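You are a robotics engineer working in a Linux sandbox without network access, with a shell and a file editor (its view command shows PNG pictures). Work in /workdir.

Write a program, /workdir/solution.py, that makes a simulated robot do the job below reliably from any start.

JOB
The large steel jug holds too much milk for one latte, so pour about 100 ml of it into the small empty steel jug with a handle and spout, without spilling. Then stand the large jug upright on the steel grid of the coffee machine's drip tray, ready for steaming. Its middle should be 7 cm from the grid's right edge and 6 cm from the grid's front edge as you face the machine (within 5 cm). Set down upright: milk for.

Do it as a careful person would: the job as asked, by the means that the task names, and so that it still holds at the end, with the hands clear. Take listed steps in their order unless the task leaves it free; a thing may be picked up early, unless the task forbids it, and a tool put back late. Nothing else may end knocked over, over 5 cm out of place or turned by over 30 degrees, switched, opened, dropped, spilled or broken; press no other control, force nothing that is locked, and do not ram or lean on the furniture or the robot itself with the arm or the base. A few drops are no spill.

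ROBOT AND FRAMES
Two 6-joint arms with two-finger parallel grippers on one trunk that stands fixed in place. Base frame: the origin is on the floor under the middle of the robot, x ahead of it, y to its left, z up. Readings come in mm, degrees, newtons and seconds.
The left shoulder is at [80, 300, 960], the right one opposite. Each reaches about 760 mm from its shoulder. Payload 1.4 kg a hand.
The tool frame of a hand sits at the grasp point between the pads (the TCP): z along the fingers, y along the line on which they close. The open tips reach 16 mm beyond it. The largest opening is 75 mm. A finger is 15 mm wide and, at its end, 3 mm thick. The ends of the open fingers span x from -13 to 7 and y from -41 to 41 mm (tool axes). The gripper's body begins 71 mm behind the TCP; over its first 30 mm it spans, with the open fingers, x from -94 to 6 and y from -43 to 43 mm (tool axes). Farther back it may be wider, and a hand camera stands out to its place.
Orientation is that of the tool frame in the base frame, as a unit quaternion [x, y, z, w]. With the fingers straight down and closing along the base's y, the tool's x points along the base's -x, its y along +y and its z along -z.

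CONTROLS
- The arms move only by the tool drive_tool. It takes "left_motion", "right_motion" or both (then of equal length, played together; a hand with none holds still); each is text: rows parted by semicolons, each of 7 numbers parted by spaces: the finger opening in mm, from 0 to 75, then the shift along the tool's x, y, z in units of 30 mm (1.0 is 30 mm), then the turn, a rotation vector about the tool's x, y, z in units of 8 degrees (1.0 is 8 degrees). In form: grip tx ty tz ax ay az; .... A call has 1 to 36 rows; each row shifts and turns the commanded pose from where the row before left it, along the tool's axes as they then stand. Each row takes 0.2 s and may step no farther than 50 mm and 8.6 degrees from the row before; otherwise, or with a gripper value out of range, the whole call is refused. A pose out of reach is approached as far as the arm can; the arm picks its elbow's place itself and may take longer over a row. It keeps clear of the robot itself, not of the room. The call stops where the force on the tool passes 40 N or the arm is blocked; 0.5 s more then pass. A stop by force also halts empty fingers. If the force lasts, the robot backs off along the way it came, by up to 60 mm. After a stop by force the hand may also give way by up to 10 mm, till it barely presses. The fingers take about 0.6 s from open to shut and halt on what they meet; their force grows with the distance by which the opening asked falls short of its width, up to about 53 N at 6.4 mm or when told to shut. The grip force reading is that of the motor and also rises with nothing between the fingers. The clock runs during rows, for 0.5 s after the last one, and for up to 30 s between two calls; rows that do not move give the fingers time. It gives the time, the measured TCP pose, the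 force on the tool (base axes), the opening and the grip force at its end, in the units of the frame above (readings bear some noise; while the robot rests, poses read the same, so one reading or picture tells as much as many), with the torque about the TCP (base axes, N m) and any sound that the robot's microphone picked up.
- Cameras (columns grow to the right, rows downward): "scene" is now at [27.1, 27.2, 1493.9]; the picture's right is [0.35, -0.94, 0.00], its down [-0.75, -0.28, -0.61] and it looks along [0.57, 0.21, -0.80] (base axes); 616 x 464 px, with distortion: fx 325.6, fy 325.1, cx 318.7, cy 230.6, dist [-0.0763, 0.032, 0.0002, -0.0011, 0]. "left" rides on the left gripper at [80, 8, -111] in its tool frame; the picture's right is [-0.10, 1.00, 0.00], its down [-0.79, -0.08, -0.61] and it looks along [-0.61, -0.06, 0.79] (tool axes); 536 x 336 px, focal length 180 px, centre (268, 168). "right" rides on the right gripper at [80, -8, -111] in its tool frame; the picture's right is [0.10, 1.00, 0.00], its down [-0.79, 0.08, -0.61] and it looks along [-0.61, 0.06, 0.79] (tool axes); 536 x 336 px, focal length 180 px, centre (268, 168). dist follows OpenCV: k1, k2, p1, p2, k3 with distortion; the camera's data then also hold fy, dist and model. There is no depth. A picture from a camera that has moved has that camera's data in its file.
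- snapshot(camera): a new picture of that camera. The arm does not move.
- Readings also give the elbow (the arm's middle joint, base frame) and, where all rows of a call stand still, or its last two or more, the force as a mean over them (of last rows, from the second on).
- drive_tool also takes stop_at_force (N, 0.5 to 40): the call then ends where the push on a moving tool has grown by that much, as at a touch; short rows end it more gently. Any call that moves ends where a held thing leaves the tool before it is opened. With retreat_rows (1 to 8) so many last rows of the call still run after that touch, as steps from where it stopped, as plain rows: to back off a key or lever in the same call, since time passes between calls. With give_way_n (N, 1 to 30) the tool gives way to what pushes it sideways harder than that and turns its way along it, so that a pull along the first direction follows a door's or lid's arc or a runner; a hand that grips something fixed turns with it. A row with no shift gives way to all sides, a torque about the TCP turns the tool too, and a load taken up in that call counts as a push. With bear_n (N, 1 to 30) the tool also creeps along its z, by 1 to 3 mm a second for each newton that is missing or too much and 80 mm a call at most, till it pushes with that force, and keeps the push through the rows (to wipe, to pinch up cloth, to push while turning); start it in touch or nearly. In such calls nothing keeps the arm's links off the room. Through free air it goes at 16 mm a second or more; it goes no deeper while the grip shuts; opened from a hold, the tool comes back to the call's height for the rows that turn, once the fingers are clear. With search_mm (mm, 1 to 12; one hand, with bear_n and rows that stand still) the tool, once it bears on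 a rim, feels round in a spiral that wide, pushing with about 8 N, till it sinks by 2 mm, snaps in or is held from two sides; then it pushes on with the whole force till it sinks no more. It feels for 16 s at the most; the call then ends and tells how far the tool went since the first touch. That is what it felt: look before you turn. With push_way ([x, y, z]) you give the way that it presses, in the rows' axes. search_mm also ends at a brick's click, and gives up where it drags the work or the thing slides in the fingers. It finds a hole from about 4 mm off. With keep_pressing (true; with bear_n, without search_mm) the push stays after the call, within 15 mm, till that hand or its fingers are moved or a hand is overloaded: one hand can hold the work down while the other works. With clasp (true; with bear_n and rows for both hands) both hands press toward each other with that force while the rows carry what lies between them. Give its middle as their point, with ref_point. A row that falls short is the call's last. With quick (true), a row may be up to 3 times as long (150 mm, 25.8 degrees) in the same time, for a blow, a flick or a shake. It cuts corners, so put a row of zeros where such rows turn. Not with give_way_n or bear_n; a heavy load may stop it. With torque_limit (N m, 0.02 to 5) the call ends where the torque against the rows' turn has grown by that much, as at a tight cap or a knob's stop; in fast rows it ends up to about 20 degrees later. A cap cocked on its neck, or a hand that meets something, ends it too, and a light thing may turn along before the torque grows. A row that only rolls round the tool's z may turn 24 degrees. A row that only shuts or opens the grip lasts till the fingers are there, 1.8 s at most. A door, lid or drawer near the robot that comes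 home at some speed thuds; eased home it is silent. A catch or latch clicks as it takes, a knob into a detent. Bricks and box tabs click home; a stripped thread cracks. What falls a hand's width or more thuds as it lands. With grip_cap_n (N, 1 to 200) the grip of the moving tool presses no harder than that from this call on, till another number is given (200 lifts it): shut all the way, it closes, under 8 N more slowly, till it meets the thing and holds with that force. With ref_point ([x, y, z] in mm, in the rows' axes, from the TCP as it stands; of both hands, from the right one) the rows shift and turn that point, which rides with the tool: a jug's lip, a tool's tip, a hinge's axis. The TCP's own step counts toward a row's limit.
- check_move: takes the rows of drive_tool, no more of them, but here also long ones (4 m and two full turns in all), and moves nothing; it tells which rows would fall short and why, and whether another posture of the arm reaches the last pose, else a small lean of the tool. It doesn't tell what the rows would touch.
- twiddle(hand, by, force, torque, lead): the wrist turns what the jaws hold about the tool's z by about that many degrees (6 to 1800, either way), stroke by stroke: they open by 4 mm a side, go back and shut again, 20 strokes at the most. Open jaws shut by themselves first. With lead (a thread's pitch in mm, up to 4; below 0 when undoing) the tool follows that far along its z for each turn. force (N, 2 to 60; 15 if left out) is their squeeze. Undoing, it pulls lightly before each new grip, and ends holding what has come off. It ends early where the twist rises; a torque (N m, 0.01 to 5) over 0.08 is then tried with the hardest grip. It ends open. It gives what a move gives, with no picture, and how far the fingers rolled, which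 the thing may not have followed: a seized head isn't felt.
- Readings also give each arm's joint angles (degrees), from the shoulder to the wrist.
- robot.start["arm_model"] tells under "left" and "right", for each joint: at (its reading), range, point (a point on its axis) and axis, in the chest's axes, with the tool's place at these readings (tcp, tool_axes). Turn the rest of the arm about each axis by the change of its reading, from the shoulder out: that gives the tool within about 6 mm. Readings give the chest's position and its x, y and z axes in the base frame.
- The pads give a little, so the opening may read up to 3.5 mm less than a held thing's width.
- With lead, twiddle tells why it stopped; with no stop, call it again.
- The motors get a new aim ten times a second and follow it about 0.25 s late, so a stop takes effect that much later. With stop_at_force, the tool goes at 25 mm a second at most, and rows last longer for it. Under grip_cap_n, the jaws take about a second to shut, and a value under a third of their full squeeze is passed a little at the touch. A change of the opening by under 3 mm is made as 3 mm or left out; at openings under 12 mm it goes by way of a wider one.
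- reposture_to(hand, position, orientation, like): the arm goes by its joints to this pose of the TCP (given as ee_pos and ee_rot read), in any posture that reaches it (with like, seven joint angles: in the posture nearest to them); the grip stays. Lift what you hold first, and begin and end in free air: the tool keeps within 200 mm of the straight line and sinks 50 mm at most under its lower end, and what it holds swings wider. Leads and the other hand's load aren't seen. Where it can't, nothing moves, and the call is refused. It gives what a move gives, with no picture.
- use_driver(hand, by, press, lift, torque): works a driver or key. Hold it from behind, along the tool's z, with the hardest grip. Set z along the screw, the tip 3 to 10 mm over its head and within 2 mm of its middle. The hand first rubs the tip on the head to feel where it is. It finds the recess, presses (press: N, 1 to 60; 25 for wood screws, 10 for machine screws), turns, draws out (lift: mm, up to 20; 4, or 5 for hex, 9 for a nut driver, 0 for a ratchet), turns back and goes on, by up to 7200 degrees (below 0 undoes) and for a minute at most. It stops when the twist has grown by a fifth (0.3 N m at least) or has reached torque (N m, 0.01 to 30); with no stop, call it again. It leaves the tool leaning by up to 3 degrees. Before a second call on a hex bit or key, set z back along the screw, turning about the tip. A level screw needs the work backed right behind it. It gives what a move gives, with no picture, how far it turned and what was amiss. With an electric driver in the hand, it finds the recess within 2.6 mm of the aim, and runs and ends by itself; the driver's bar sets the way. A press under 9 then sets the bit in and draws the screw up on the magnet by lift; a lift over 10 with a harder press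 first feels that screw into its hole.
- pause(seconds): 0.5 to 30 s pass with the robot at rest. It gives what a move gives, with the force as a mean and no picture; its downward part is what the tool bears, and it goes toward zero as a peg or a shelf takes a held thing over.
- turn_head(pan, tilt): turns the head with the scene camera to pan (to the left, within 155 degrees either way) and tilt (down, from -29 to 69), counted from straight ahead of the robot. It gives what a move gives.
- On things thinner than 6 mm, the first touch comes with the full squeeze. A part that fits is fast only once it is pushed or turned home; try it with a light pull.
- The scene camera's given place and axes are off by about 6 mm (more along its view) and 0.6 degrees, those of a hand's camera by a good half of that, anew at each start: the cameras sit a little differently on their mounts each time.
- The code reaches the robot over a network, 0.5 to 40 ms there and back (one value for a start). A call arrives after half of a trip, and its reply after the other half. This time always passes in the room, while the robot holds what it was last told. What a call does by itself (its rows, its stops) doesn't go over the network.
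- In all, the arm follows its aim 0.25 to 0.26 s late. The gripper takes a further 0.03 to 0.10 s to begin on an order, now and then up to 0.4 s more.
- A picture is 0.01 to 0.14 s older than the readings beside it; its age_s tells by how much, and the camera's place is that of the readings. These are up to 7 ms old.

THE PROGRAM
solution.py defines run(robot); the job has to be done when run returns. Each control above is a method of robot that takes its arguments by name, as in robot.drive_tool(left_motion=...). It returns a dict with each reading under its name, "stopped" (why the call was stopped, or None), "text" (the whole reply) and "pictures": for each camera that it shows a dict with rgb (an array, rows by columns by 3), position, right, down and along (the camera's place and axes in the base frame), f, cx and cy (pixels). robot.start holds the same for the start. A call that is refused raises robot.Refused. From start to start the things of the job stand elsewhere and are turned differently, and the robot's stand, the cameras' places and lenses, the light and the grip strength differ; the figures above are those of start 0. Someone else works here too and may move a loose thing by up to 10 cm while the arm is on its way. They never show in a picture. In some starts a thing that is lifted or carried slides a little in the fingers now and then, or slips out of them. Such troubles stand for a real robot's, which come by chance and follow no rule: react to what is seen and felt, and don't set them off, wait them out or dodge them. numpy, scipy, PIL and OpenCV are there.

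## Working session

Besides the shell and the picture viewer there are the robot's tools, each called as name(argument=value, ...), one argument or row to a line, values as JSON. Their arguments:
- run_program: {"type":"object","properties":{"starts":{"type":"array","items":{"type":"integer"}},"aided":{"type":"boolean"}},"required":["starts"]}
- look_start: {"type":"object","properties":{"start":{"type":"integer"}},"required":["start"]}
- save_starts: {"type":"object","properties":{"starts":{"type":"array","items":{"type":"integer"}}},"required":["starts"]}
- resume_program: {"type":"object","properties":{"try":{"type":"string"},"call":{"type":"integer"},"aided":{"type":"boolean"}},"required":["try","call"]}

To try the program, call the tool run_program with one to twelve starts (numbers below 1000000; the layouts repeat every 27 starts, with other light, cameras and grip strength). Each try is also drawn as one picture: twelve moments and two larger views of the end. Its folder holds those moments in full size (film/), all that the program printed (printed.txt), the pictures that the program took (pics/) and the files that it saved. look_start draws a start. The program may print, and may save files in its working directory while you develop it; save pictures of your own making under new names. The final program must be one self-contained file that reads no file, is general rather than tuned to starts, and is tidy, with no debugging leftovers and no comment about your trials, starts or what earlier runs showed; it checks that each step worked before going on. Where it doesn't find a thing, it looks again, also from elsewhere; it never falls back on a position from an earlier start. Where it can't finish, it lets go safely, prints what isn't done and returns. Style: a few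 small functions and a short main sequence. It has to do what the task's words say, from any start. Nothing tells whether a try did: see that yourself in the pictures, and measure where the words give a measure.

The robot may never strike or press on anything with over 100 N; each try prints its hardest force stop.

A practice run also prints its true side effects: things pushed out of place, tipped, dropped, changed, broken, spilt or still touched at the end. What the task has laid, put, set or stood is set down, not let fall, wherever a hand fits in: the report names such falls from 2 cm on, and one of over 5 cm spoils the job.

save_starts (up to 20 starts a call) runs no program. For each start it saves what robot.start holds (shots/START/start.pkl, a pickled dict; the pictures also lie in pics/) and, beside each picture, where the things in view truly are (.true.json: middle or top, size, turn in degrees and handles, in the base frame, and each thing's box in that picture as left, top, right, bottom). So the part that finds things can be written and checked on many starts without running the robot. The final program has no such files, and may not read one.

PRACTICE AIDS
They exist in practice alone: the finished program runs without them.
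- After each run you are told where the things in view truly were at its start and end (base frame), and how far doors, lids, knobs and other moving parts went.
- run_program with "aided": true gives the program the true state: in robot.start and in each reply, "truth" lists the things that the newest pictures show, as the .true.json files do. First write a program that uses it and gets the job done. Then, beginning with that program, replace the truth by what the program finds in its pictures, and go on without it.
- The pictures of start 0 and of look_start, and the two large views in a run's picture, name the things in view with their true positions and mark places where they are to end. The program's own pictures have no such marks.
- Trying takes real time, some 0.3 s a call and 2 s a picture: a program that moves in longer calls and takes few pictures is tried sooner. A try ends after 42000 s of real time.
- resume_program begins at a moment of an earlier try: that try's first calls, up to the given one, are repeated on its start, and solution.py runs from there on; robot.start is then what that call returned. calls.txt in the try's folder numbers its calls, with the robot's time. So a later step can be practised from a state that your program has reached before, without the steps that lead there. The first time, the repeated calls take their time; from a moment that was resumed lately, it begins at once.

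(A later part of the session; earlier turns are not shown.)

View /tmp/m0.png

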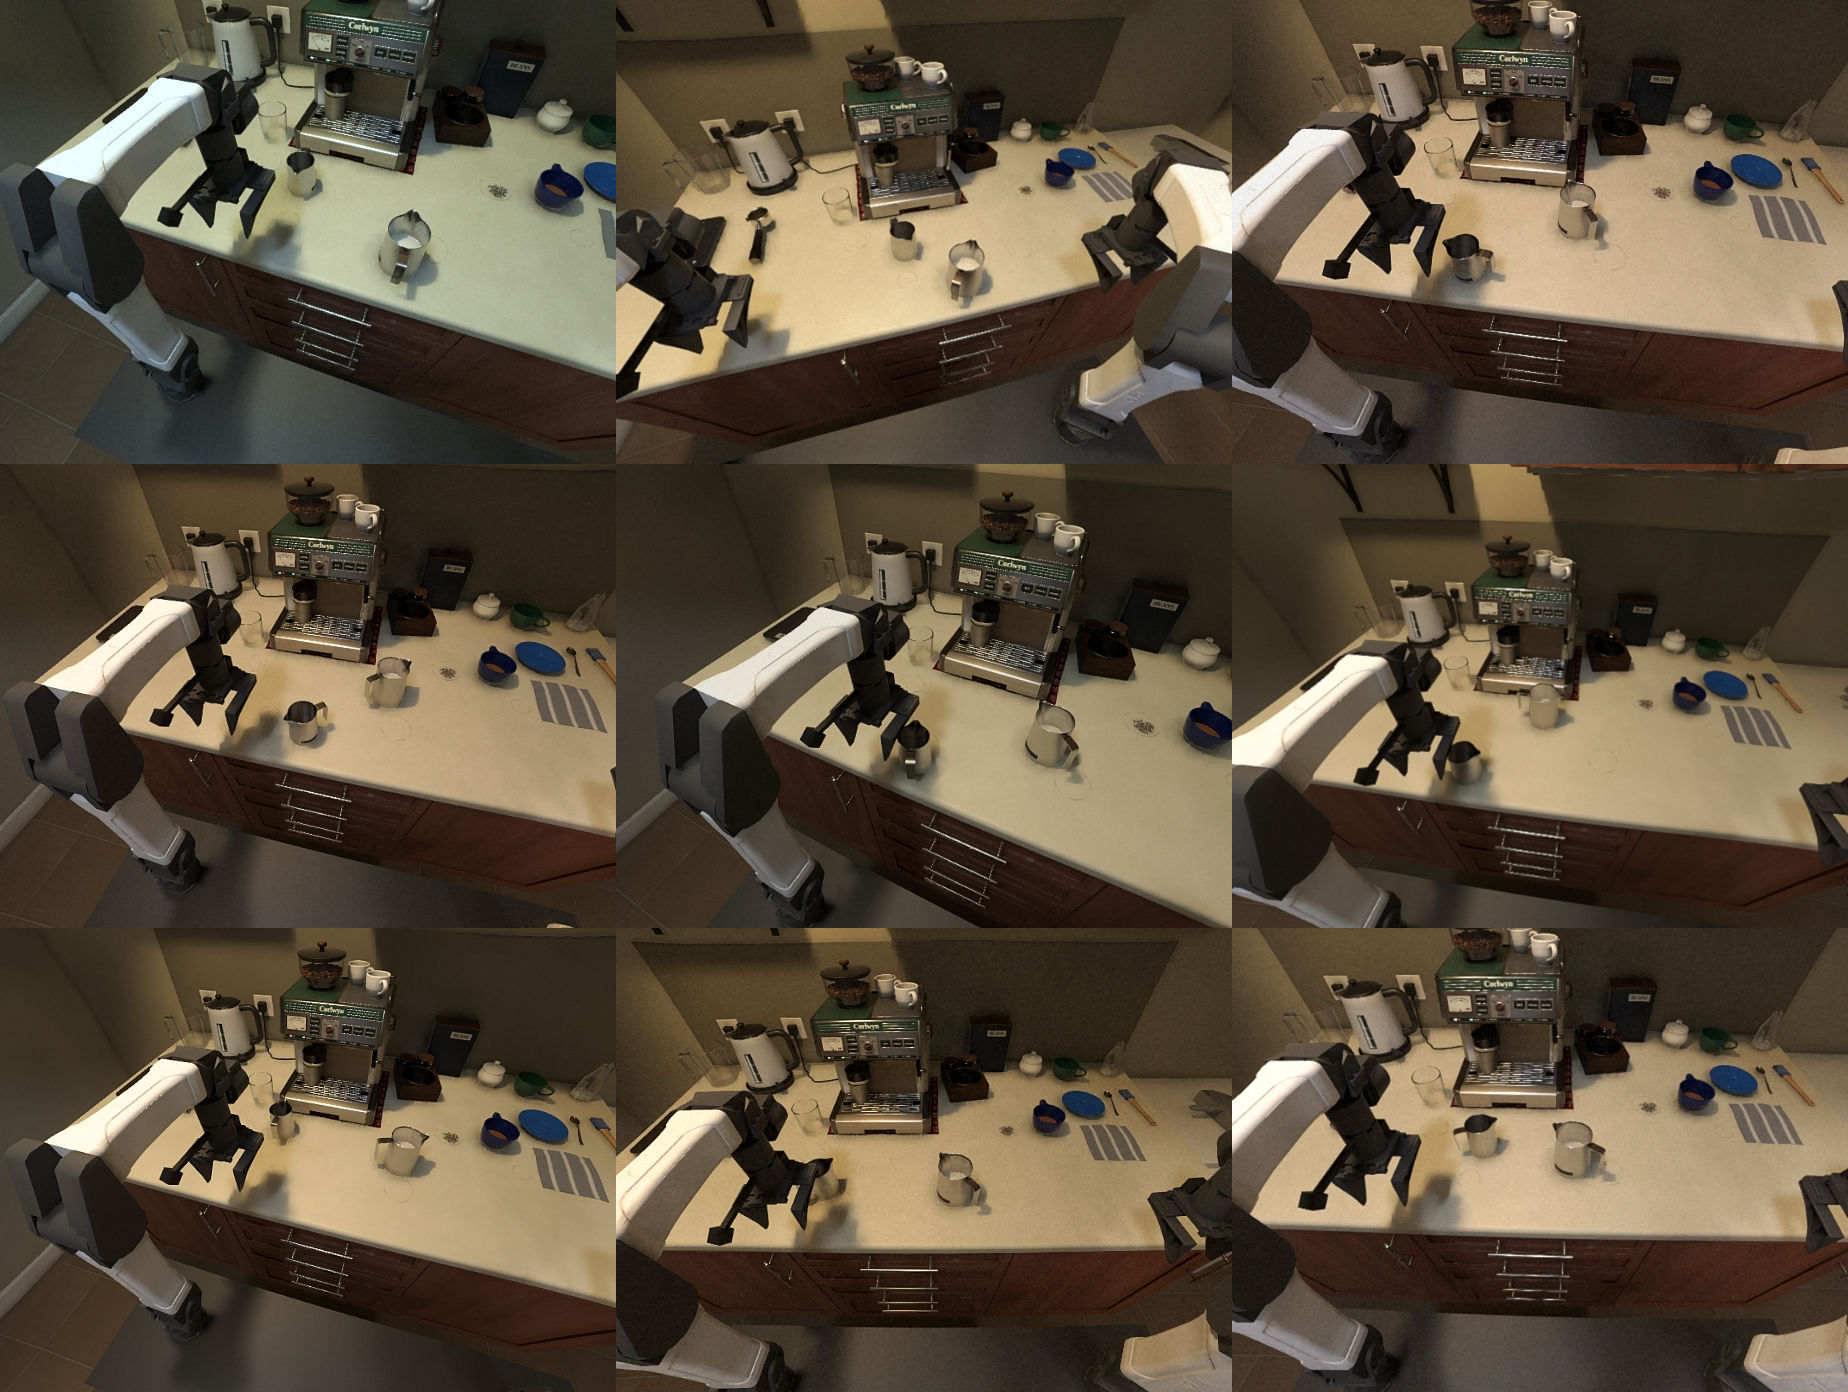

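View /tmp/m1.png

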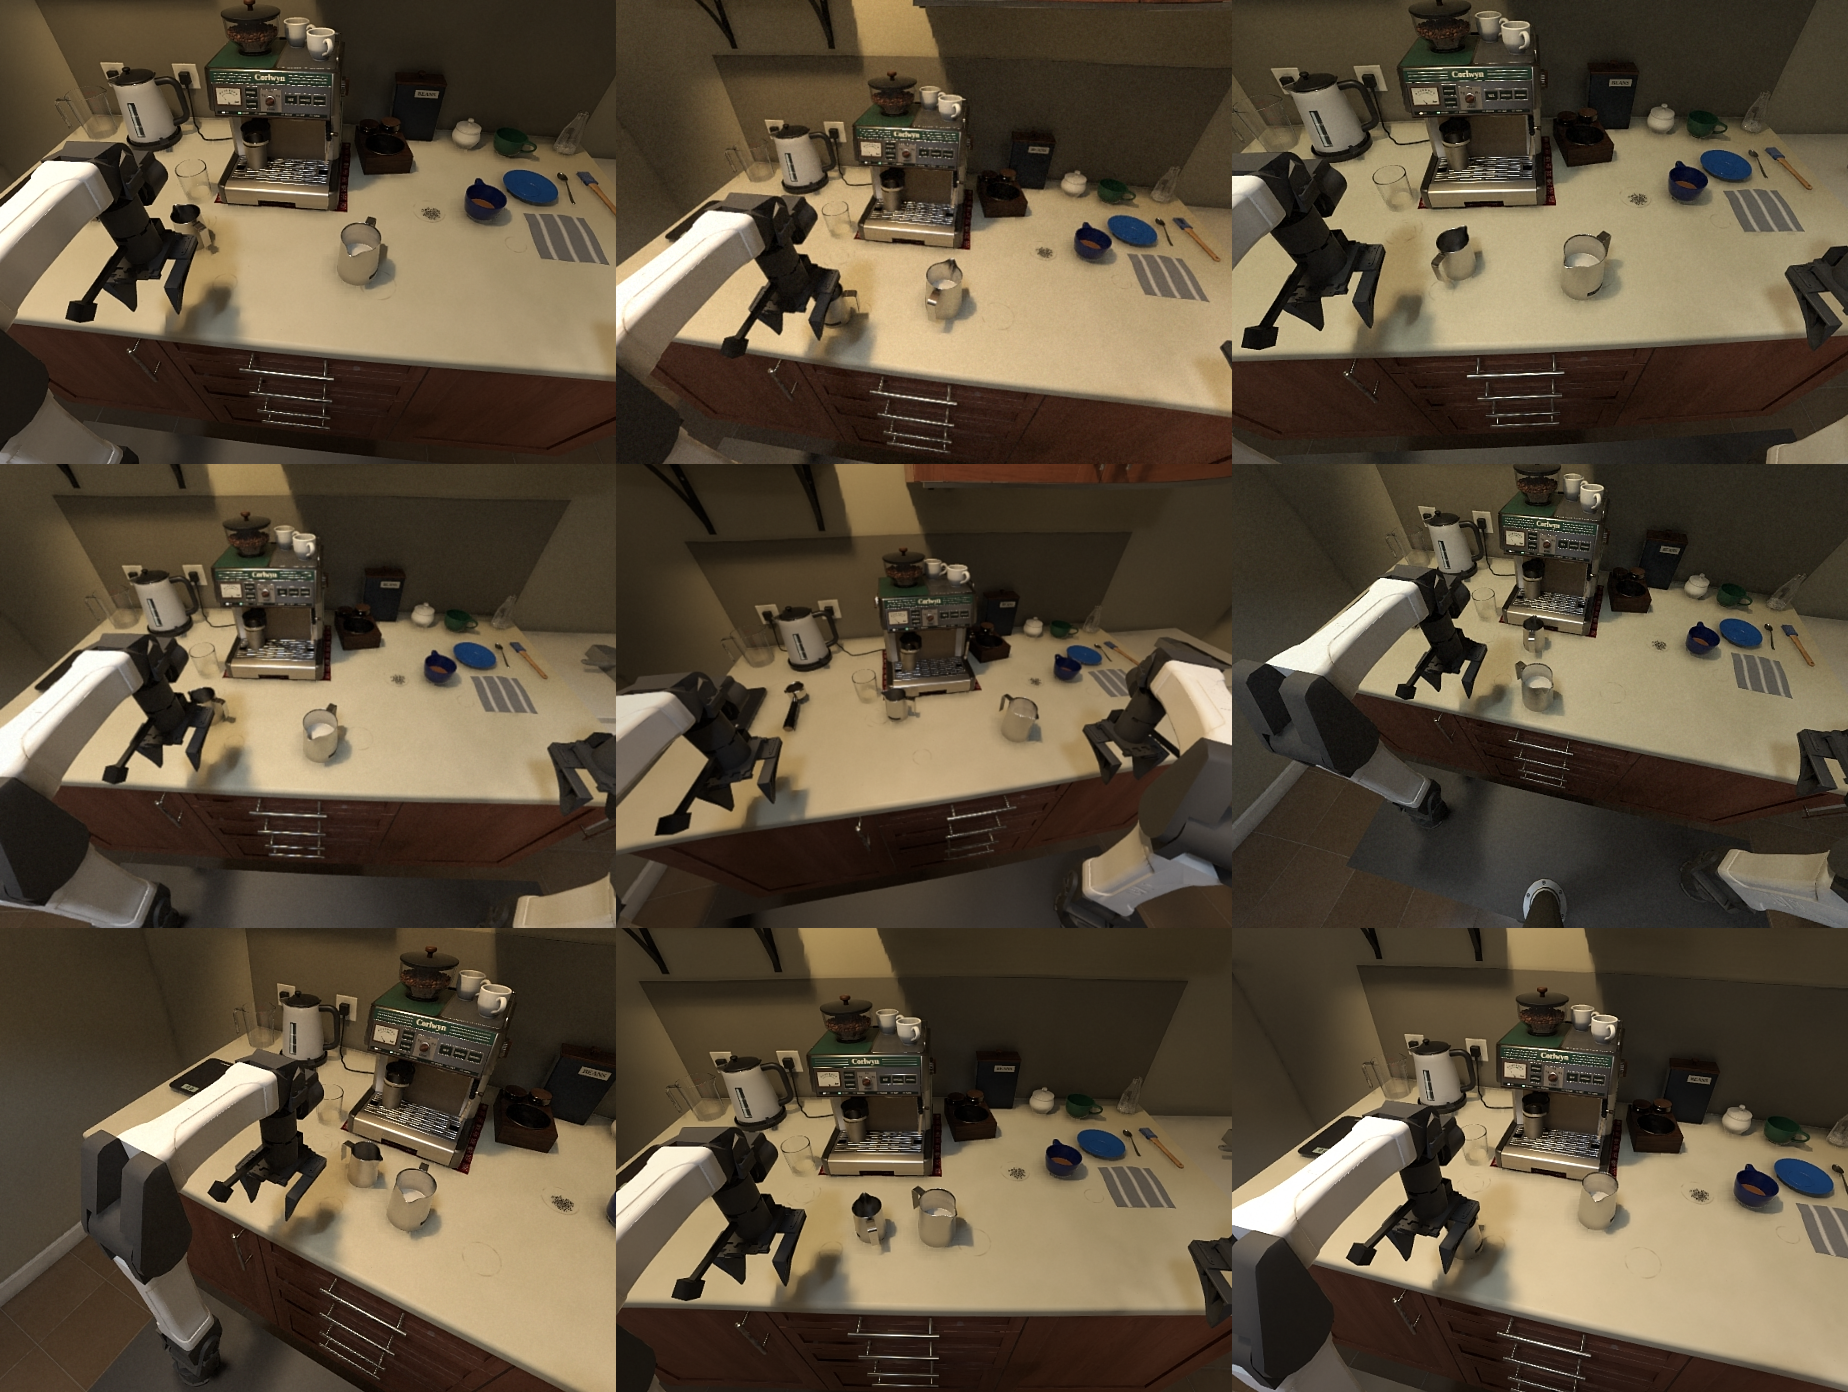

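View /tmp/m2.png

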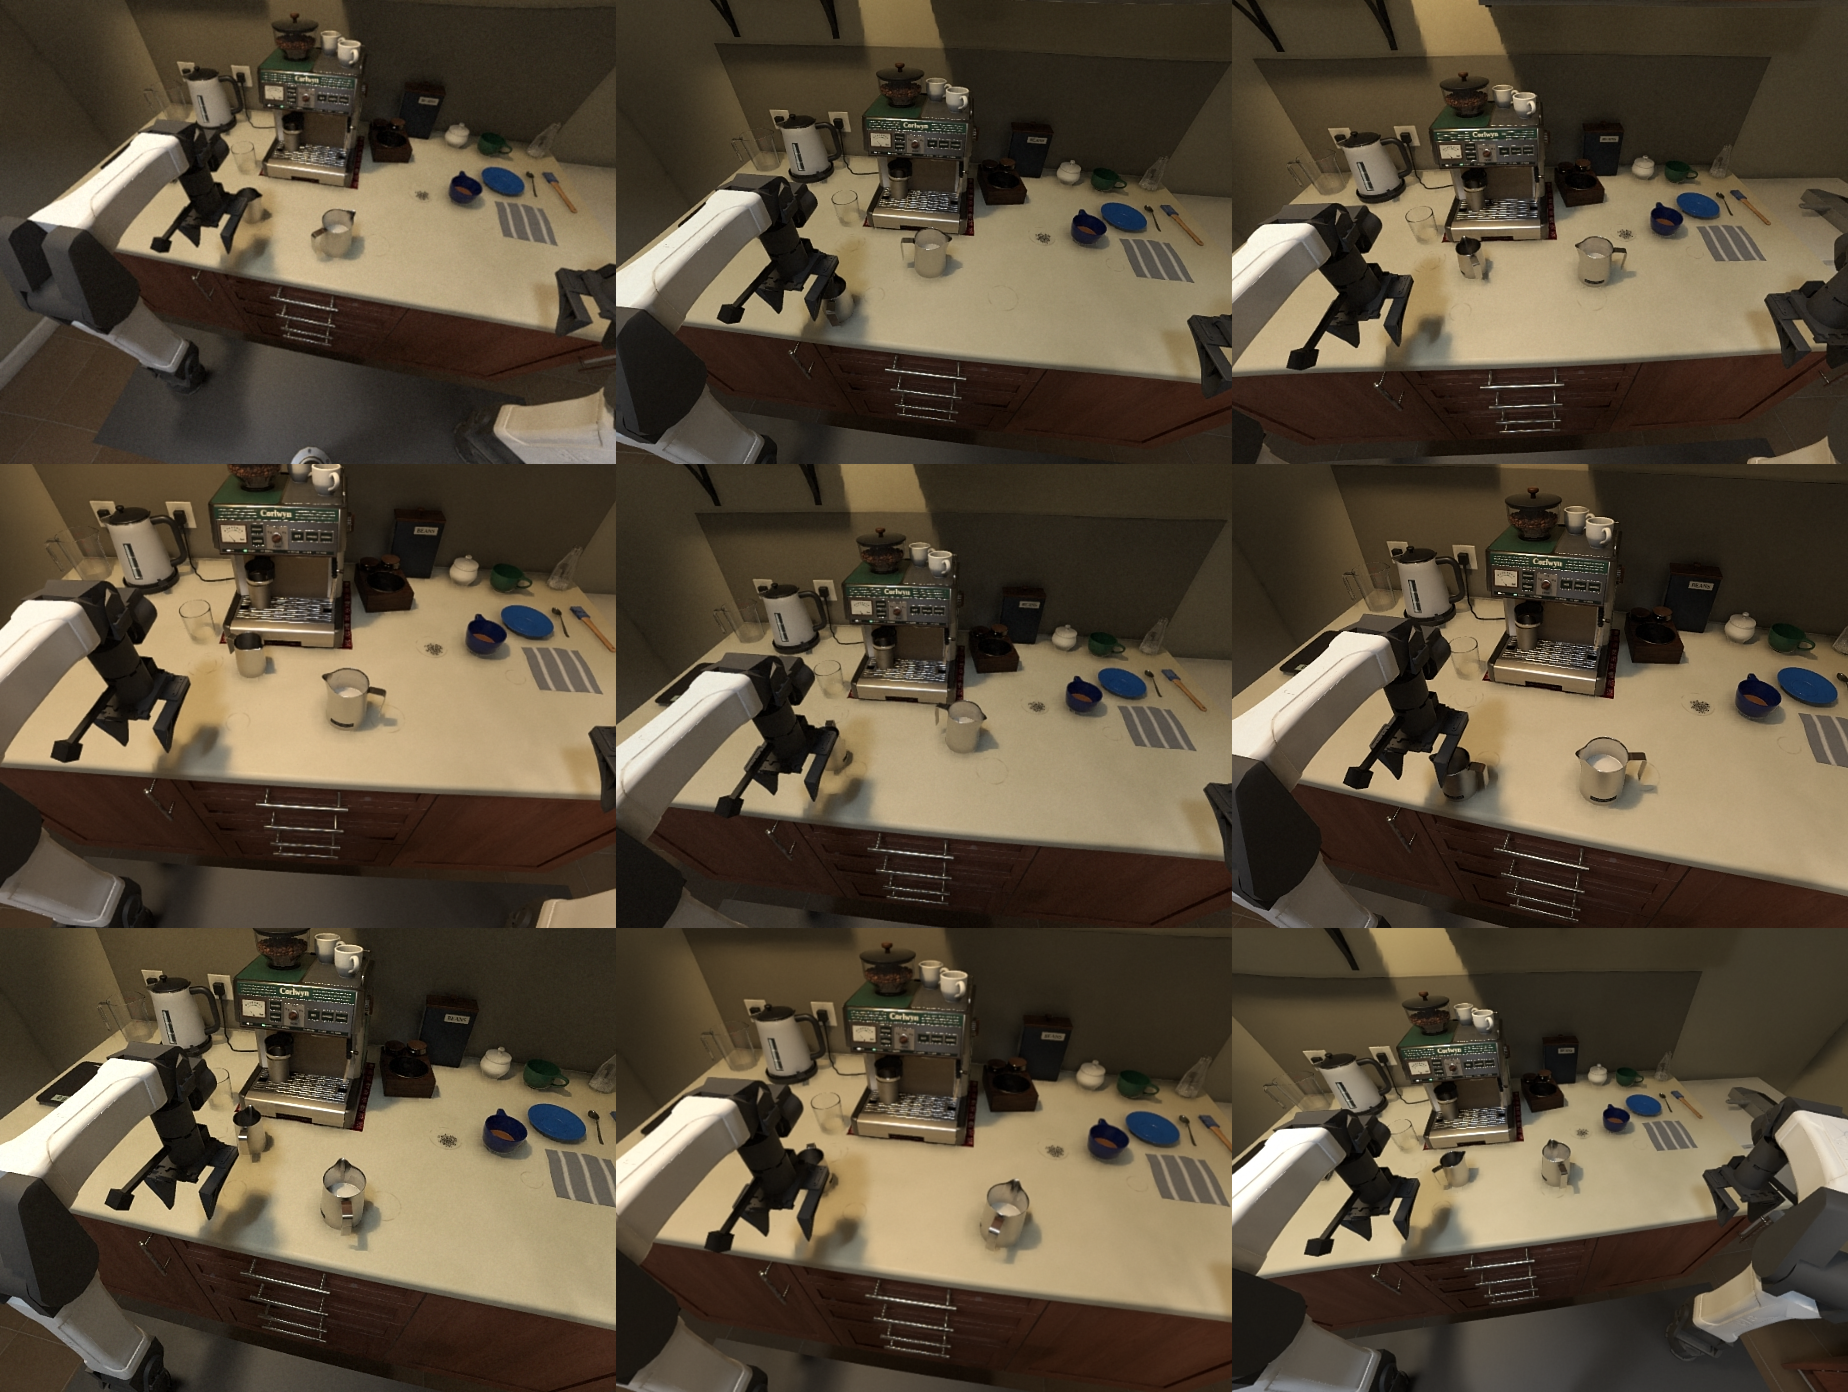

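```bash
mkdir -p /workdir/dev && cd /workdir/dev && cat > kin.py <<'EOF'
import numpy as np
from scipy.spatial.transform import Rotation as Rot
UP = np.array([0.0, 0.0, 1.0])
SIDE = {"left": 1, "right": -1}
LOW = np.array([-148, -88, 2, -88, 2, -118.0])
HIGH = np.array([173, 118, 175, 88, 178, 118.0])

def rot(axis, degrees):
    return Rot.from_rotvec(np.radians(degrees) * np.asarray(axis, float)).as_matrix()

def pose(R, p):
    T = np.eye(4); T[:3, :3] = R; T[:3, 3] = p
    return T

def tool_axes(azimuth, pitch, roll=0.0):
    return rot(UP, azimuth) @ rot([0, 1, 0], 90 + pitch) @ rot(UP, roll)

def ik(hand, T):
    s = SIDE[hand]
    R, p = T[:3, :3], T[:3, 3]
    w = p - 166.4 * R[:, 2] - 44.0 * R[:, 0] - [60, 300 * s, 960]
    az = np.degrees(np.arctan2(w[1], w[0]))
    A = rot(UP, -az) @ R
    z = A[:, 2]
    yaw = np.degrees(np.arcsin(np.clip(z[1], -1, 1)))
    pitch = np.degrees(np.arctan2(-z[2], z[0]))
    B = (rot([0, 1, 0], pitch) @ rot(UP, yaw) @ rot([0, 1, 0], 90)).T @ A
    roll = np.degrees(np.arctan2(B[1, 0], B[0, 0]))
    r = np.hypot(w[0], w[1]) - 20 - 74 * np.cos(np.radians(pitch))
    h = w[2] + 74 * np.sin(np.radians(pitch))
    d = np.hypot(r, h); l1, l2 = 264.0, np.hypot(245, 60)
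    if d >= l1 + l2 or d < 30:
        return None
    q2 = np.degrees(np.arctan2(r, h) - np.arccos((d * d + l1 * l1 - l2 * l2) / (2 * d * l1)))
    q3 = np.degrees(np.arccos((d * d - l1 * l1 - l2 * l2) / (2 * l1 * l2)) + np.arctan2(60, 245))
    return np.array([-s * az, q2, q3, pitch + 90 - q2 - q3, 90 + s * yaw, -s * roll])

def margin(hand, T):
    q = ik(hand, T)
    if q is None: return -99
    return min((q - LOW).min(), (HIGH - q).min(), q[2] - 30)
if __name__ == "__main__":
    import pickle
    for s in (0, 8, 18):
        d = pickle.load(open(f'../shots/{s}/start.pkl', 'rb'))
        for h in SIDE:
            T = pose(Rot.from_quat(d[h + '_ee_rot']).as_matrix(), d[h + '_ee_pos'])
            print(ik(h, T).round(1), d[h + '_joint angles'])
    for z in (975, 1030, 1100, 1150):
        print(z, [(r, max([p for p in range(-20, 130) if margin('left', pose(tool_axes(0, p), [60 + r, 300, z])) > 0] or [None])) for r in range(250, 760, 50)])
EOF
python3 kin.py
cd /workdir; python3 -c "
from PIL import Image
W=Image.new('RGB',(1600,1200))
for i,(s,b) in enumerate([(23,(330,260,430,350)),(21,(300,190,400,280)),(0,(360,200,460,290)),(24,(295,220,395,310))]):
    W.paste(Image.open(f'shots/{s}/pics/000_scene.png').crop(b).resize((400,360),Image.LANCZOS),(400*i,0))
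W.paste(Image.open('shots/23/pics/000_scene.png').crop((230,60,430,270)).resize((800,840),Image.LANCZOS),(0,360))
W.paste(Image.open('shots/9/pics/000_scene.png').crop((180,20,380,230)).resize((800,840),Image.LANCZOS),(800,360))
W.save('/tmp/a.png')"
```

```text
[ 0.1  4.8 87.5 87.6 89.5 -0.2] [0.1, 4.8, 0.0, 87.5, 87.7, 89.5, -0.3]
[-36.2   1.2  91.   87.6  89.3 -35.8] [-36.2, 1.4, 0.0, 90.8, 87.7, 89.3, -35.8]
[-0.3  4.8 87.4 86.7 90.3 -0.2] [-0.3, 4.8, 0.0, 87.4, 86.6, 90.3, -0.3]
[-36.1   1.5  90.8  88.3  90.5 -35.9] [-36.1, 1.5, 0.0, 90.9, 88.2, 90.4, -35.9]
[-0.1  4.9 87.4 87.7 90.3 -0.3] [0.0, 4.8, 0.0, 87.5, 87.6, 90.4, -0.2]
[-36.1   1.3  90.7  85.7  90.6 -36.8] [-36.2, 1.3, 0.0, 90.7, 85.7, 90.5, -36.9]
975 [(250, 105), (300, 100), (350, 95), (400, 88), (450, 81), (500, 70), (550, 60), (600, 49), (650, 38), (700, 26), (750, 10)]
1030 [(250, 90), (300, 88), (350, 84), (400, 79), (450, 73), (500, 63), (550, 53), (600, 43), (650, 33), (700, 21), (750, 4)]
1100 [(250, 73), (300, 73), (350, 71), (400, 67), (450, 60), (500, 51), (550, 43), (600, 34), (650, 24), (700, 12), (750, -7)]
1150 [(250, 61), (300, 62), (350, 60), (400, 57), (450, 50), (500, 43), (550, 35), (600, 26), (650, 16), (700, 4), (750, None)]
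```

View /tmp/a.png

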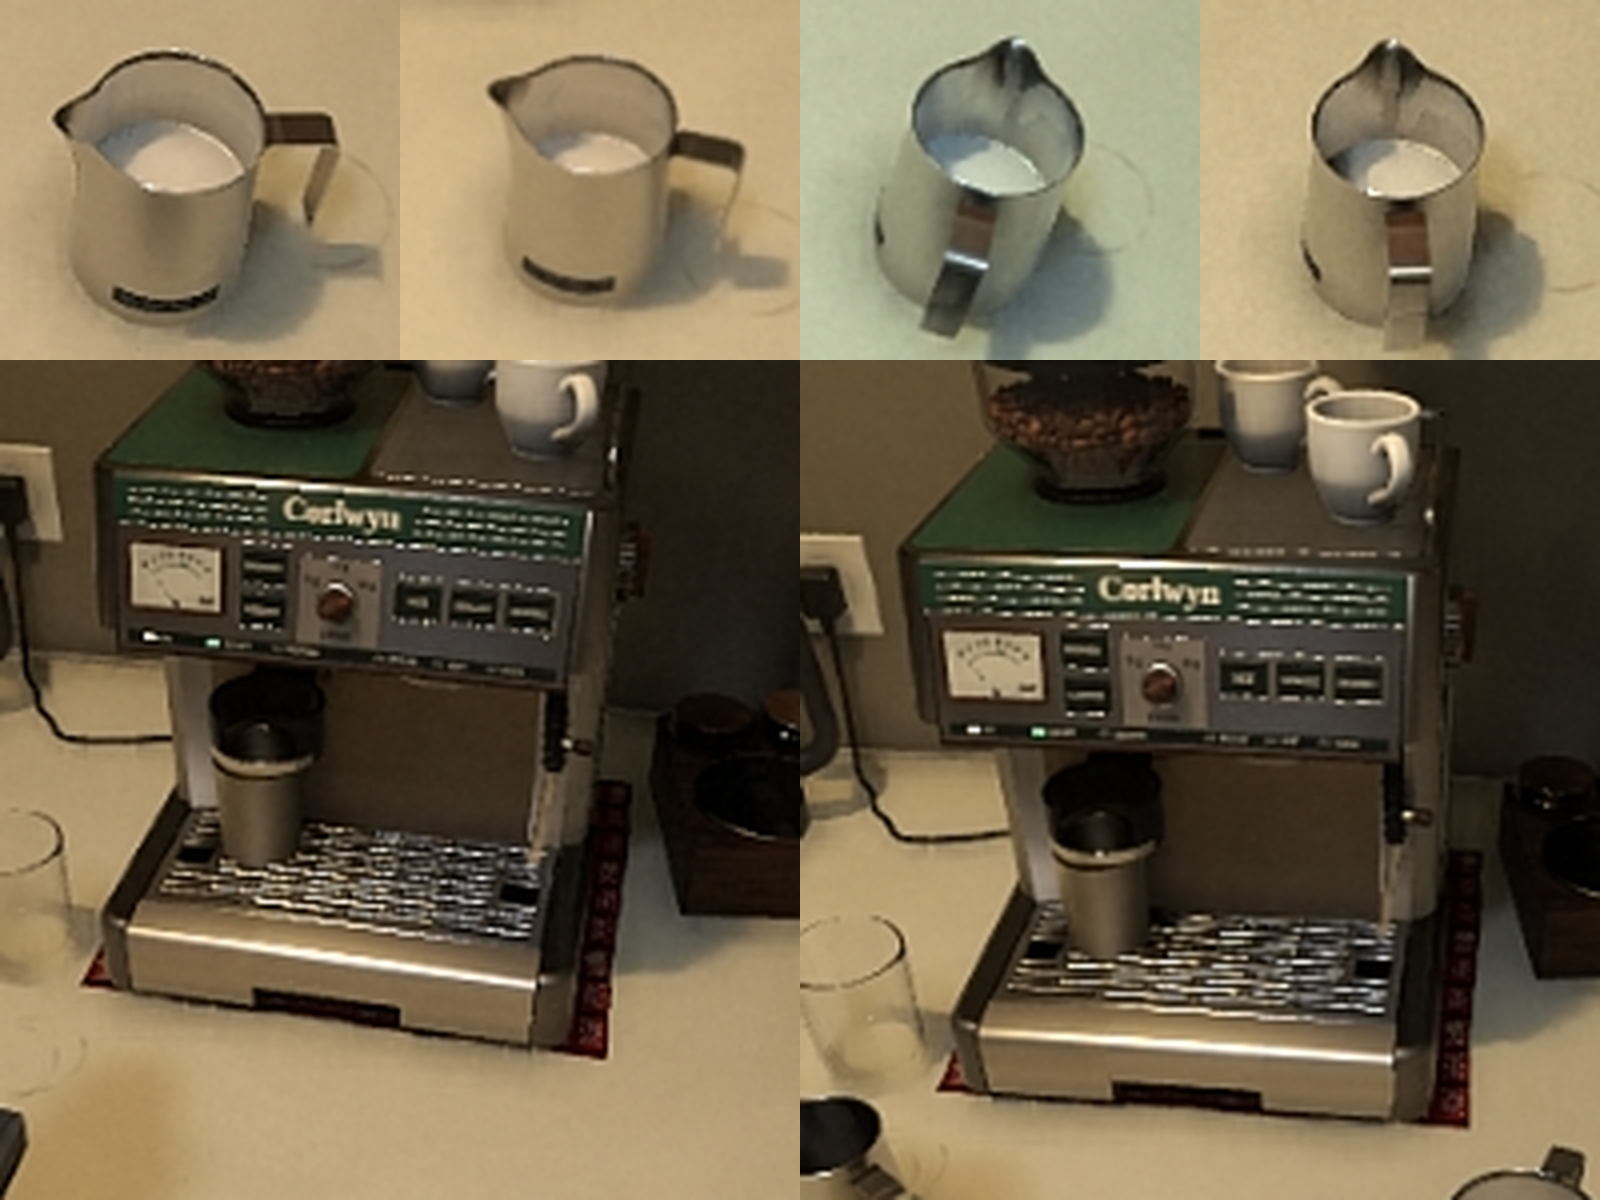

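```bash
cd /workdir/dev && sed -i '/^if __name__/,$d' kin.py && cat > base.py <<'EOF'
import pickle, time
LOG = []
def read_pose(r, hand):
    return pose(Rot.from_quat(r[hand + "_ee_rot"]).as_matrix(), r[hand + "_ee_pos"])
def gap(A, B):
    D = np.linalg.inv(A) @ B
    return D[:3, 3], np.degrees(Rot.from_matrix(D[:3, :3]).as_rotvec())
def between(A, B, mm, deg):
    t, a = gap(A, B)
    n = max(1, int(np.ceil(max(np.linalg.norm(t) / mm, np.linalg.norm(a) / deg))))
    return [A @ pose(Rot.from_rotvec(np.radians(a) * k / n).as_matrix(), t * k / n) for k in range(1, n + 1)]
class Arm:
    def __init__(s, robot, hand):
        s.robot, s.hand = robot, hand
        s.r = robot.start
        s.aim = read_pose(s.r, hand); s.grip = 75
    @property
    def at(s): return read_pose(s.r, s.hand)
    def follow(s, poses, **kw):
        for i in range(0, len(poses), 36):
            rows = []
            for P in poses[i:i + 36]:
                t, a = gap(s.aim, P); s.aim = P
                rows.append(" ".join(f"{v:.5f}" for v in [s.grip, *(t / 30), *(a / 8)]))
            s.r = s.robot.drive_tool(**{s.hand + "_motion": ";".join(rows)}, **kw)
            LOG.append(dict(hand=s.hand, aim=s.aim, r=s.r))
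            d = s.at[:3, 3] - s.aim[:3, 3]
            a = np.degrees(Rot.from_matrix(s.at[:3, :3] @ s.aim[:3, :3].T).as_rotvec())
            print(s.hand, 't', s.r['clock'], 'aim', s.aim[:3, 3].round(), 'off', d.round(1), a.round(1), 'F', s.r[s.hand + '_contact_force'], 'open', s.r[s.hand + '_opening'], s.r[s.hand + '_finger_force'], s.r['stopped'], list(s.r['pictures']))
            if s.r['stopped']:
                print(s.r['text']); s.aim = s.at; break
        return s.r
    def go(s, T, mm=30, deg=7, **kw):
        return s.follow(between(s.aim, T, mm, deg), **kw)
    def hold(s, n=3, **kw):
        return s.follow([s.aim] * n, **kw)
def snap(robot, cam):
    r = robot.snapshot(camera=cam); LOG.append(dict(snap=cam, r=r)); return r['pictures'][cam]
def thing(r, name):
    return [t for t in r['truth'] if t['name'] == name][0]
def run(robot):
    try: main(robot)
    finally: pickle.dump(LOG, open('log.pkl', 'wb'))
EOF
cat > e1.py <<'EOF'
def main(robot):
    L, R = Arm(robot, 'left'), Arm(robot, 'right')
    print(robot.start['truth'])
    r = L.go(pose(tool_axes(0, 50), [380, 330, 1130]))
    print(r['text'])
    L.hold(); L.hold(); L.hold()
    snap(robot, 'scene')
    for az, p, pos in [(-30, 45, [480, 260, 1120]), (-15, 30, [560, 180, 1100]), (-15, 25, [640, 130, 1080]), (0, 25, [640, 60, 1080]), (-40, 45, [480, 150, 1120]), (-50, 60, [380, 80, 1090]), (-40, 65, [360, 100, 1040])]:
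        T = pose(tool_axes(az, p), pos); print('margin', margin('left', T))
        L.go(T); snap(robot, 'left'); snap(robot, 'scene')
    L.go(pose(tool_axes(0, 50), [380, 330, 1130]))
    for az, p, pos in [(45, 60, [330, -150, 1050]), (45, 45, [370, -90, 1030]), (45, 30, [370, -90, 990]), (45, 30, [380, -90, 1100])]:
        T = pose(tool_axes(az, p), pos); print('margin', margin('right', T))
        R.go(T); snap(robot, 'right'); snap(robot, 'scene')
    print(robot.check_move(right_motion='75 0 0 20 0 0 0')['text'])
EOF
cat kin.py base.py e1.py > ../solution.py
```

```text
(no output)
```

run_program(
  starts=[0],
  aided=true,
)

```text
start 0: the program ran to its end; ended at 25 s after 40 calls; force stops 0; side effects: none; picture: runs/003_start0/film.png
truly, at the start (base frame, mm): milk jug middle [411.0, -17.0, 955.0], turned -180.0 degrees; small milk jug middle [571.0, 259.0, 945.0], turned 8.0 degrees; brewing spot top [792.0, 122.0, 961.0], turned -90.0 degrees; top coffee cabinet drawer middle [555.0, 100.0, 771.0], slid to 0.0 (shut 0.0, open 475.0)
truly, at the end (base frame, mm): milk jug middle [411.0, -17.0, 955.0], turned -180.0 degrees; small milk jug middle [571.0, 259.0, 945.0], turned 8.0 degrees; brewing spot top [792.0, 122.0, 961.0], turned -90.0 degrees; grind button middle [746.0, 224.0, 1168.0], slid to -0.0 (shut 0.0, open 2.0); power button middle [752.0, 224.0, 1192.0], slid to -0.0 (shut 0.0, open 2.0); dose dial middle [743.0, 181.0, 1176.0], turned to 60.0 degrees (shut 0.0, open 60.0); steam wand middle [757.0, 54.0, 1097.0], turned to -0.0 degrees (shut 0.0, open 45.0); two-cup button middle [749.0, 74.0, 1180.0], slid to -0.0 (shut 0.0, open 2.0); tumbler middle [735.0, 410.0, 946.0], turned -90.0 degrees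; top coffee cabinet drawer middle [555.0, 100.0, 771.0], slid to 0.0 (shut 0.0, open 475.0); program button middle [749.0, 136.0, 1180.0], slid to -0.0 (shut 0.0, open 2.0); one-cup button middle [749.0, 105.0, 1180.0], slid to -0.0 (shut 0.0, open 2.0); drip tray middle [774.0, 181.0, 935.0], turned -90.0 degrees
truly, parts that move: top coffee cabinet drawer slides from 0 (shut) to 475 (open) mm: 0 at the start, 0 to 0 on the way, 0 at the end; grind button slides from 0 (shut) to 2 (open) mm: -0 at the start, -0 to -0 on the way, -0 at the end; power button slides from 0 (shut) to 2 (open) mm: -0 at the start, -0 to -0 on the way, -0 at the end; dose dial turns from 0 (shut) to 60 (open) degrees: 60 at the start, 60 to 60 on the way, 60 at the end; program button slides from 0 (shut) to 2 (open) mm: -0 at the start, -0 to -0 on the way, -0 at the end; one-cup button slides from 0 (shut) to 2 (open) mm: -0 at the start, -0 to -0 on the way, -0 at the end; two-cup button slides from 0 (shut) to 2 (open) mm: -0 at the start, -0 to -0 on the way, -0 at the end; steam wand turns from 0 (shut) to 45 (open) degrees: -0 at the start, -0 to -0 on the way, -0 at the end
ft_torque: [0.01, 0.02, 0.01]
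right_opening: 74.9
right_finger_force: 0.1
right_joint angles: [-36.2, 1.4, 0.0, 90.8, 87.7, 89.3, -35.8]
right_elbow: [81.1, -314.9, 1223.9]
left joints allow a turn about the tool's z of: [120.0, -130.0]
chest position: [-0.2, 0.1, 960.2]
chest axes: [[1.0, 0.0, 0.0], [0.0, 1.0, 0.0], [0.0, 0.0, 1.0]]
head pan, tilt: [20.4, 52.7]
left t 2.9 aim [ 380.  330. 1130.] off [ 1.  -0.7 -1.8] [0.1 0.7 0. ] F [2.4, -1.2, 1.3] open 74.9 0.0 None []
left t 4.0 aim [ 380.  330. 1130.] off [ 1.  -0.7 -1.8] [0.1 0.7 0. ] F [1.6, -0.5, 2.1] open 74.9 0.1 None []
left t 5.2 aim [ 380.  330. 1130.] off [ 1.  -0.7 -1.8] [0.1 0.7 0. ] F [2.0, -0.1, 1.4] open 74.9 0.1 None []
margin 27.85940119072515
left t 6.7 aim [ 480.  260. 1120.] off [-2.3  2.5 -0.7] [-0.   0.2  0.8] F [-3.4, -0.2, -0.9] open 74.9 0.1 None []
margin 51.439745458235095
left t 8.2 aim [ 560.  180. 1100.] off [-0.   2.1  6. ] [ 0.2 -0.3 -0.1] F [1.3, 1.2, 2.7] open 74.9 0.2 None []
margin 34.98406826771469
left t 9.6 aim [ 640.  130. 1080.] off [-1.2  3.   1.6] [ 0.1  0.  -0.5] F [-6.5, 3.0, -2.1] open 74.9 0.0 None []
margin 13.687963589950328
left t 10.8 aim [ 640.   60. 1080.] off [-1.2  0.6  5.4] [-0.5 -0.4 -0.5] F [-12.1, 6.0, -5.6] open 74.9 0.1 None []
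margin 28.395624487489357
left t 12.8 aim [ 480.  150. 1120.] off [ 2.4 -1.4 -6.7] [0.3 0.7 0.2] F [-0.7, -1.5, -2.2] open 74.9 0.0 None []
margin 16.32261057211342
left t 14.4 aim [ 380.   80. 1090.] off [-0.8 -0.3 -0.5] [-0.5  0.1 -0.4] F [-2.7, 1.5, -3.0] open 74.9 0.1 None []
margin 24.09512924381933
left t 15.4 aim [ 360.  100. 1040.] off [-1.1 -0.7 -0.3] [ 0.1  0.3 -0.5] F [6.2, -3.8, 4.5] open 74.9 0.0 None []
left t 18.0 aim [ 380.  330. 1130.] off [ 1.8  0.3 -3. ] [0.1 0.3 0. ] F [2.0, -0.7, 1.9] open 74.9 0.0 None []
margin 26.83925957067204
right t 20.7 aim [ 330. -150. 1050.] off [-2.8 -1.1 -2.2] [0.  0.5 0.1] F [-2.8, -3.6, -1.9] open 74.9 0.1 None []
margin 53.59860475753216
right t 21.9 aim [ 370.  -90. 1030.] off [0.7 0.4 4.5] [ 0.4 -0.3 -0.1] F [0.0, -0.6, 1.1] open 74.9 0.1 None []
margin 40.630601303554585
right t 23.1 aim [370. -90. 990.] off [0.7 0.9 0.5] [-0.4 -0.2  0.1] F [4.4, 5.0, 2.1] open 74.9 0.0 None []
margin 60.51219028645362
right t 24.5 aim [ 380.  -90. 1100.] off [-0.3  0.4  0.1] [ 0.1 -0.2 -0.2] F [-4.2, -1.3, -4.6] open 74.9 0.1 None []
right hand would fall short: row 1 (row 1: the arm is stretched; short by 217.0 mm and 0.0 degrees; no clear posture reaches the last pose from here)
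```

```bash
cd /workdir; ls runs/003_start0 runs/003_start0/pics runs/003_start0/film; head -c 1800 runs/003_start0/printed.txt; cat runs/003_start0/calls.txt | cut -c1-150 | head -8
cat > dev/mont.py <<'EOF'
import sys
from PIL import Image, ImageDraw
def montage(files, cols, scale, out='/tmp/a.png', crop=None):
    ims=[Image.open(f).convert('RGB') if isinstance(f,str) else Image.fromarray(f) for f in files]
    if crop: ims=[i.crop(crop) for i in ims]
    w=int(max(i.width for i in ims)*scale); h=int(max(i.height for i in ims)*scale)
    W=Image.new('RGB',(w*cols,h*((len(ims)+cols-1)//cols)))
    for k,i in enumerate(ims):
        W.paste(i.resize((int(i.width*scale),int(i.height*scale)),Image.LANCZOS),(w*(k%cols),h*(k//cols)))
        if isinstance(files[k],str): ImageDraw.Draw(W).text((w*(k%cols)+3,h*(k//cols)+3),files[k][-28:],fill=(255,255,0))
    W.save(out)
if __name__=='__main__':
    montage(sys.argv[3:],int(sys.argv[1]),float(sys.argv[2]))
EOF
python3 dev/mont.py 3 1.2 $(ls runs/003_start0/pics/*left.png runs/003_start0/pics/*right.png | grep -v 000_)
```

```text
runs/003_start0:
calls.txt
film
film.png
log.pkl
pics
printed.txt
solution.py

runs/003_start0/film:
00_0s.png
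01_5s.png
02_7s.png
03_8s.png
04_10s.png
05_13s.png
06_14s.png
07_21s.png
08_21s.png
09_22s.png
10_25s.png
11_25s.png

runs/003_start0/pics:
000_left.json
000_left.png
000_right.json
000_right.png
000_scene.json
000_scene.png
006_scene.json
006_scene.png
008_left.json
008_left.png
009_scene.json
009_scene.png
011_left.json
011_left.png
012_scene.json
012_scene.png
014_left.json
014_left.png
015_scene.json
015_scene.png
017_left.json
017_left.png
018_scene.json
018_scene.png
020_left.json
020_left.png
021_scene.json
021_scene.png
023_left.json
023_left.png
024_scene.json
024_scene.png
026_left.json
026_left.png
027_scene.json
027_scene.png
031_right.json
031_right.png
032_scene.json
032_scene.png
034_right.json
034_right.png
035_scene.json
035_scene.png
037_right.json
037_right.png
038_scene.json
038_scene.png
040_right.json
040_right.png
041_scene.json
041_scene.png
[{'name': 'milk jug', 'centre': [411.0, -17.0, 955.0], 'size': [133.0, 88.0, 110.0], 'yaw': -180.0, 'tilt': 0, 'foot_top_z': [900.0, 1010.0], 'handles': [[347.0, -17.0, 966.0]]}, {'name': 'small milk jug', 'centre': [571.0, 259.0, 945.0], 'size': [110.0, 72.0, 90.0], 'yaw': 8.0, 'tilt': 0, 'foot_top_z': [900.0, 990.0], 'handles': [[622.0, 267.0, 954.0]]}, {'name': 'brewing spot', 'top': [792.0, 122.0, 961.0], 'size': [104.0, 104.0], 'yaw': -90.0}, {'name': 'top coffee cabinet drawer', 'centre': [555.0, 100.0, 771.0], 'handles': [[310.0, 100.0, 789.0]], 'moves': 'slides', 'axis': [-1.0, 0.0, 0.0], 'now': 0.0, 'shut_open': [0.0, 475.0]}]
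left t 1.8 aim [ 380.  330. 1130.] off [ 0.9 -0.7 -2. ] [0.1 0.8 0. ] F [4.5, -0.3, 5.0] open 74.9 0.1 None []
clock: 1.8
left_ee_pos: [380.9, 329.3, 1128.0]
left_ee_rot: [0.0, 0.942, 0.001, 0.335]
left_contact_force: [4.5, -0.3, 5.0]
left_ft_torque: [-0.05, 0.09, 0.05]
left_opening: 74.9
left_finger_force: 0.1
left_joint angles: [-6.6, -7.9, 0.0, 83.1, 65.8, 86.0, -5.2]
left_elbow: [44.1, 297.9, 1221.1]
right_ee_pos: [237.9, -459.6, 1033.7]
right_ee_rot: [0.004, 1.0, 0.004, 0.005]
right_contact_force: [-0.6, -0.3, 0.5]
right_ft_torque: [0.01, 0.02, 0.01]
right_opening: 74.9
right_finger_force: 0.1
right_joint angles: [-36.2, 1.4, 0.0, 90.8, 87.7, 89.3, -35.8]
right_elbow: [81.1, -314.9, 1223.9]
left joints allow a turn about the tool's z of: [120.0, -130.0]
chest position: [-0.2, 0.1, 960.2]
chest axes: [[1.0, 0.0, 0.0], [0.0, 1.0, 0.0], [0.0, 0.0, 1.0]]
head pan, tilt: [20.4, 52.7]
left t 2.9 aim [ 380.  330. 1130.] off [ 1.  -0.7 -1.8] [0.1 0.7 0. ] F [2.4, -1.2, 1.3] open 74.9 0.0 None []
left t 4.0 aim [ 380.  330. 1130.] off [ 1.  -0.7 -1.8] [0.1 0.7 0. ] F [1.6, -0.5, 2.1] open 74.9 0.1 None []
left t 5.2 aim [ 380.  330. 1130.] of1 1.8 s drive_tool
2 2.9 s drive_tool
3 4.0 s drive_tool
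4 5.2 s drive_tool
5 5.2 s snapshot
6 6.7 s drive_tool
7 6.8 s snapshot
8 6.8 s snapshot
```

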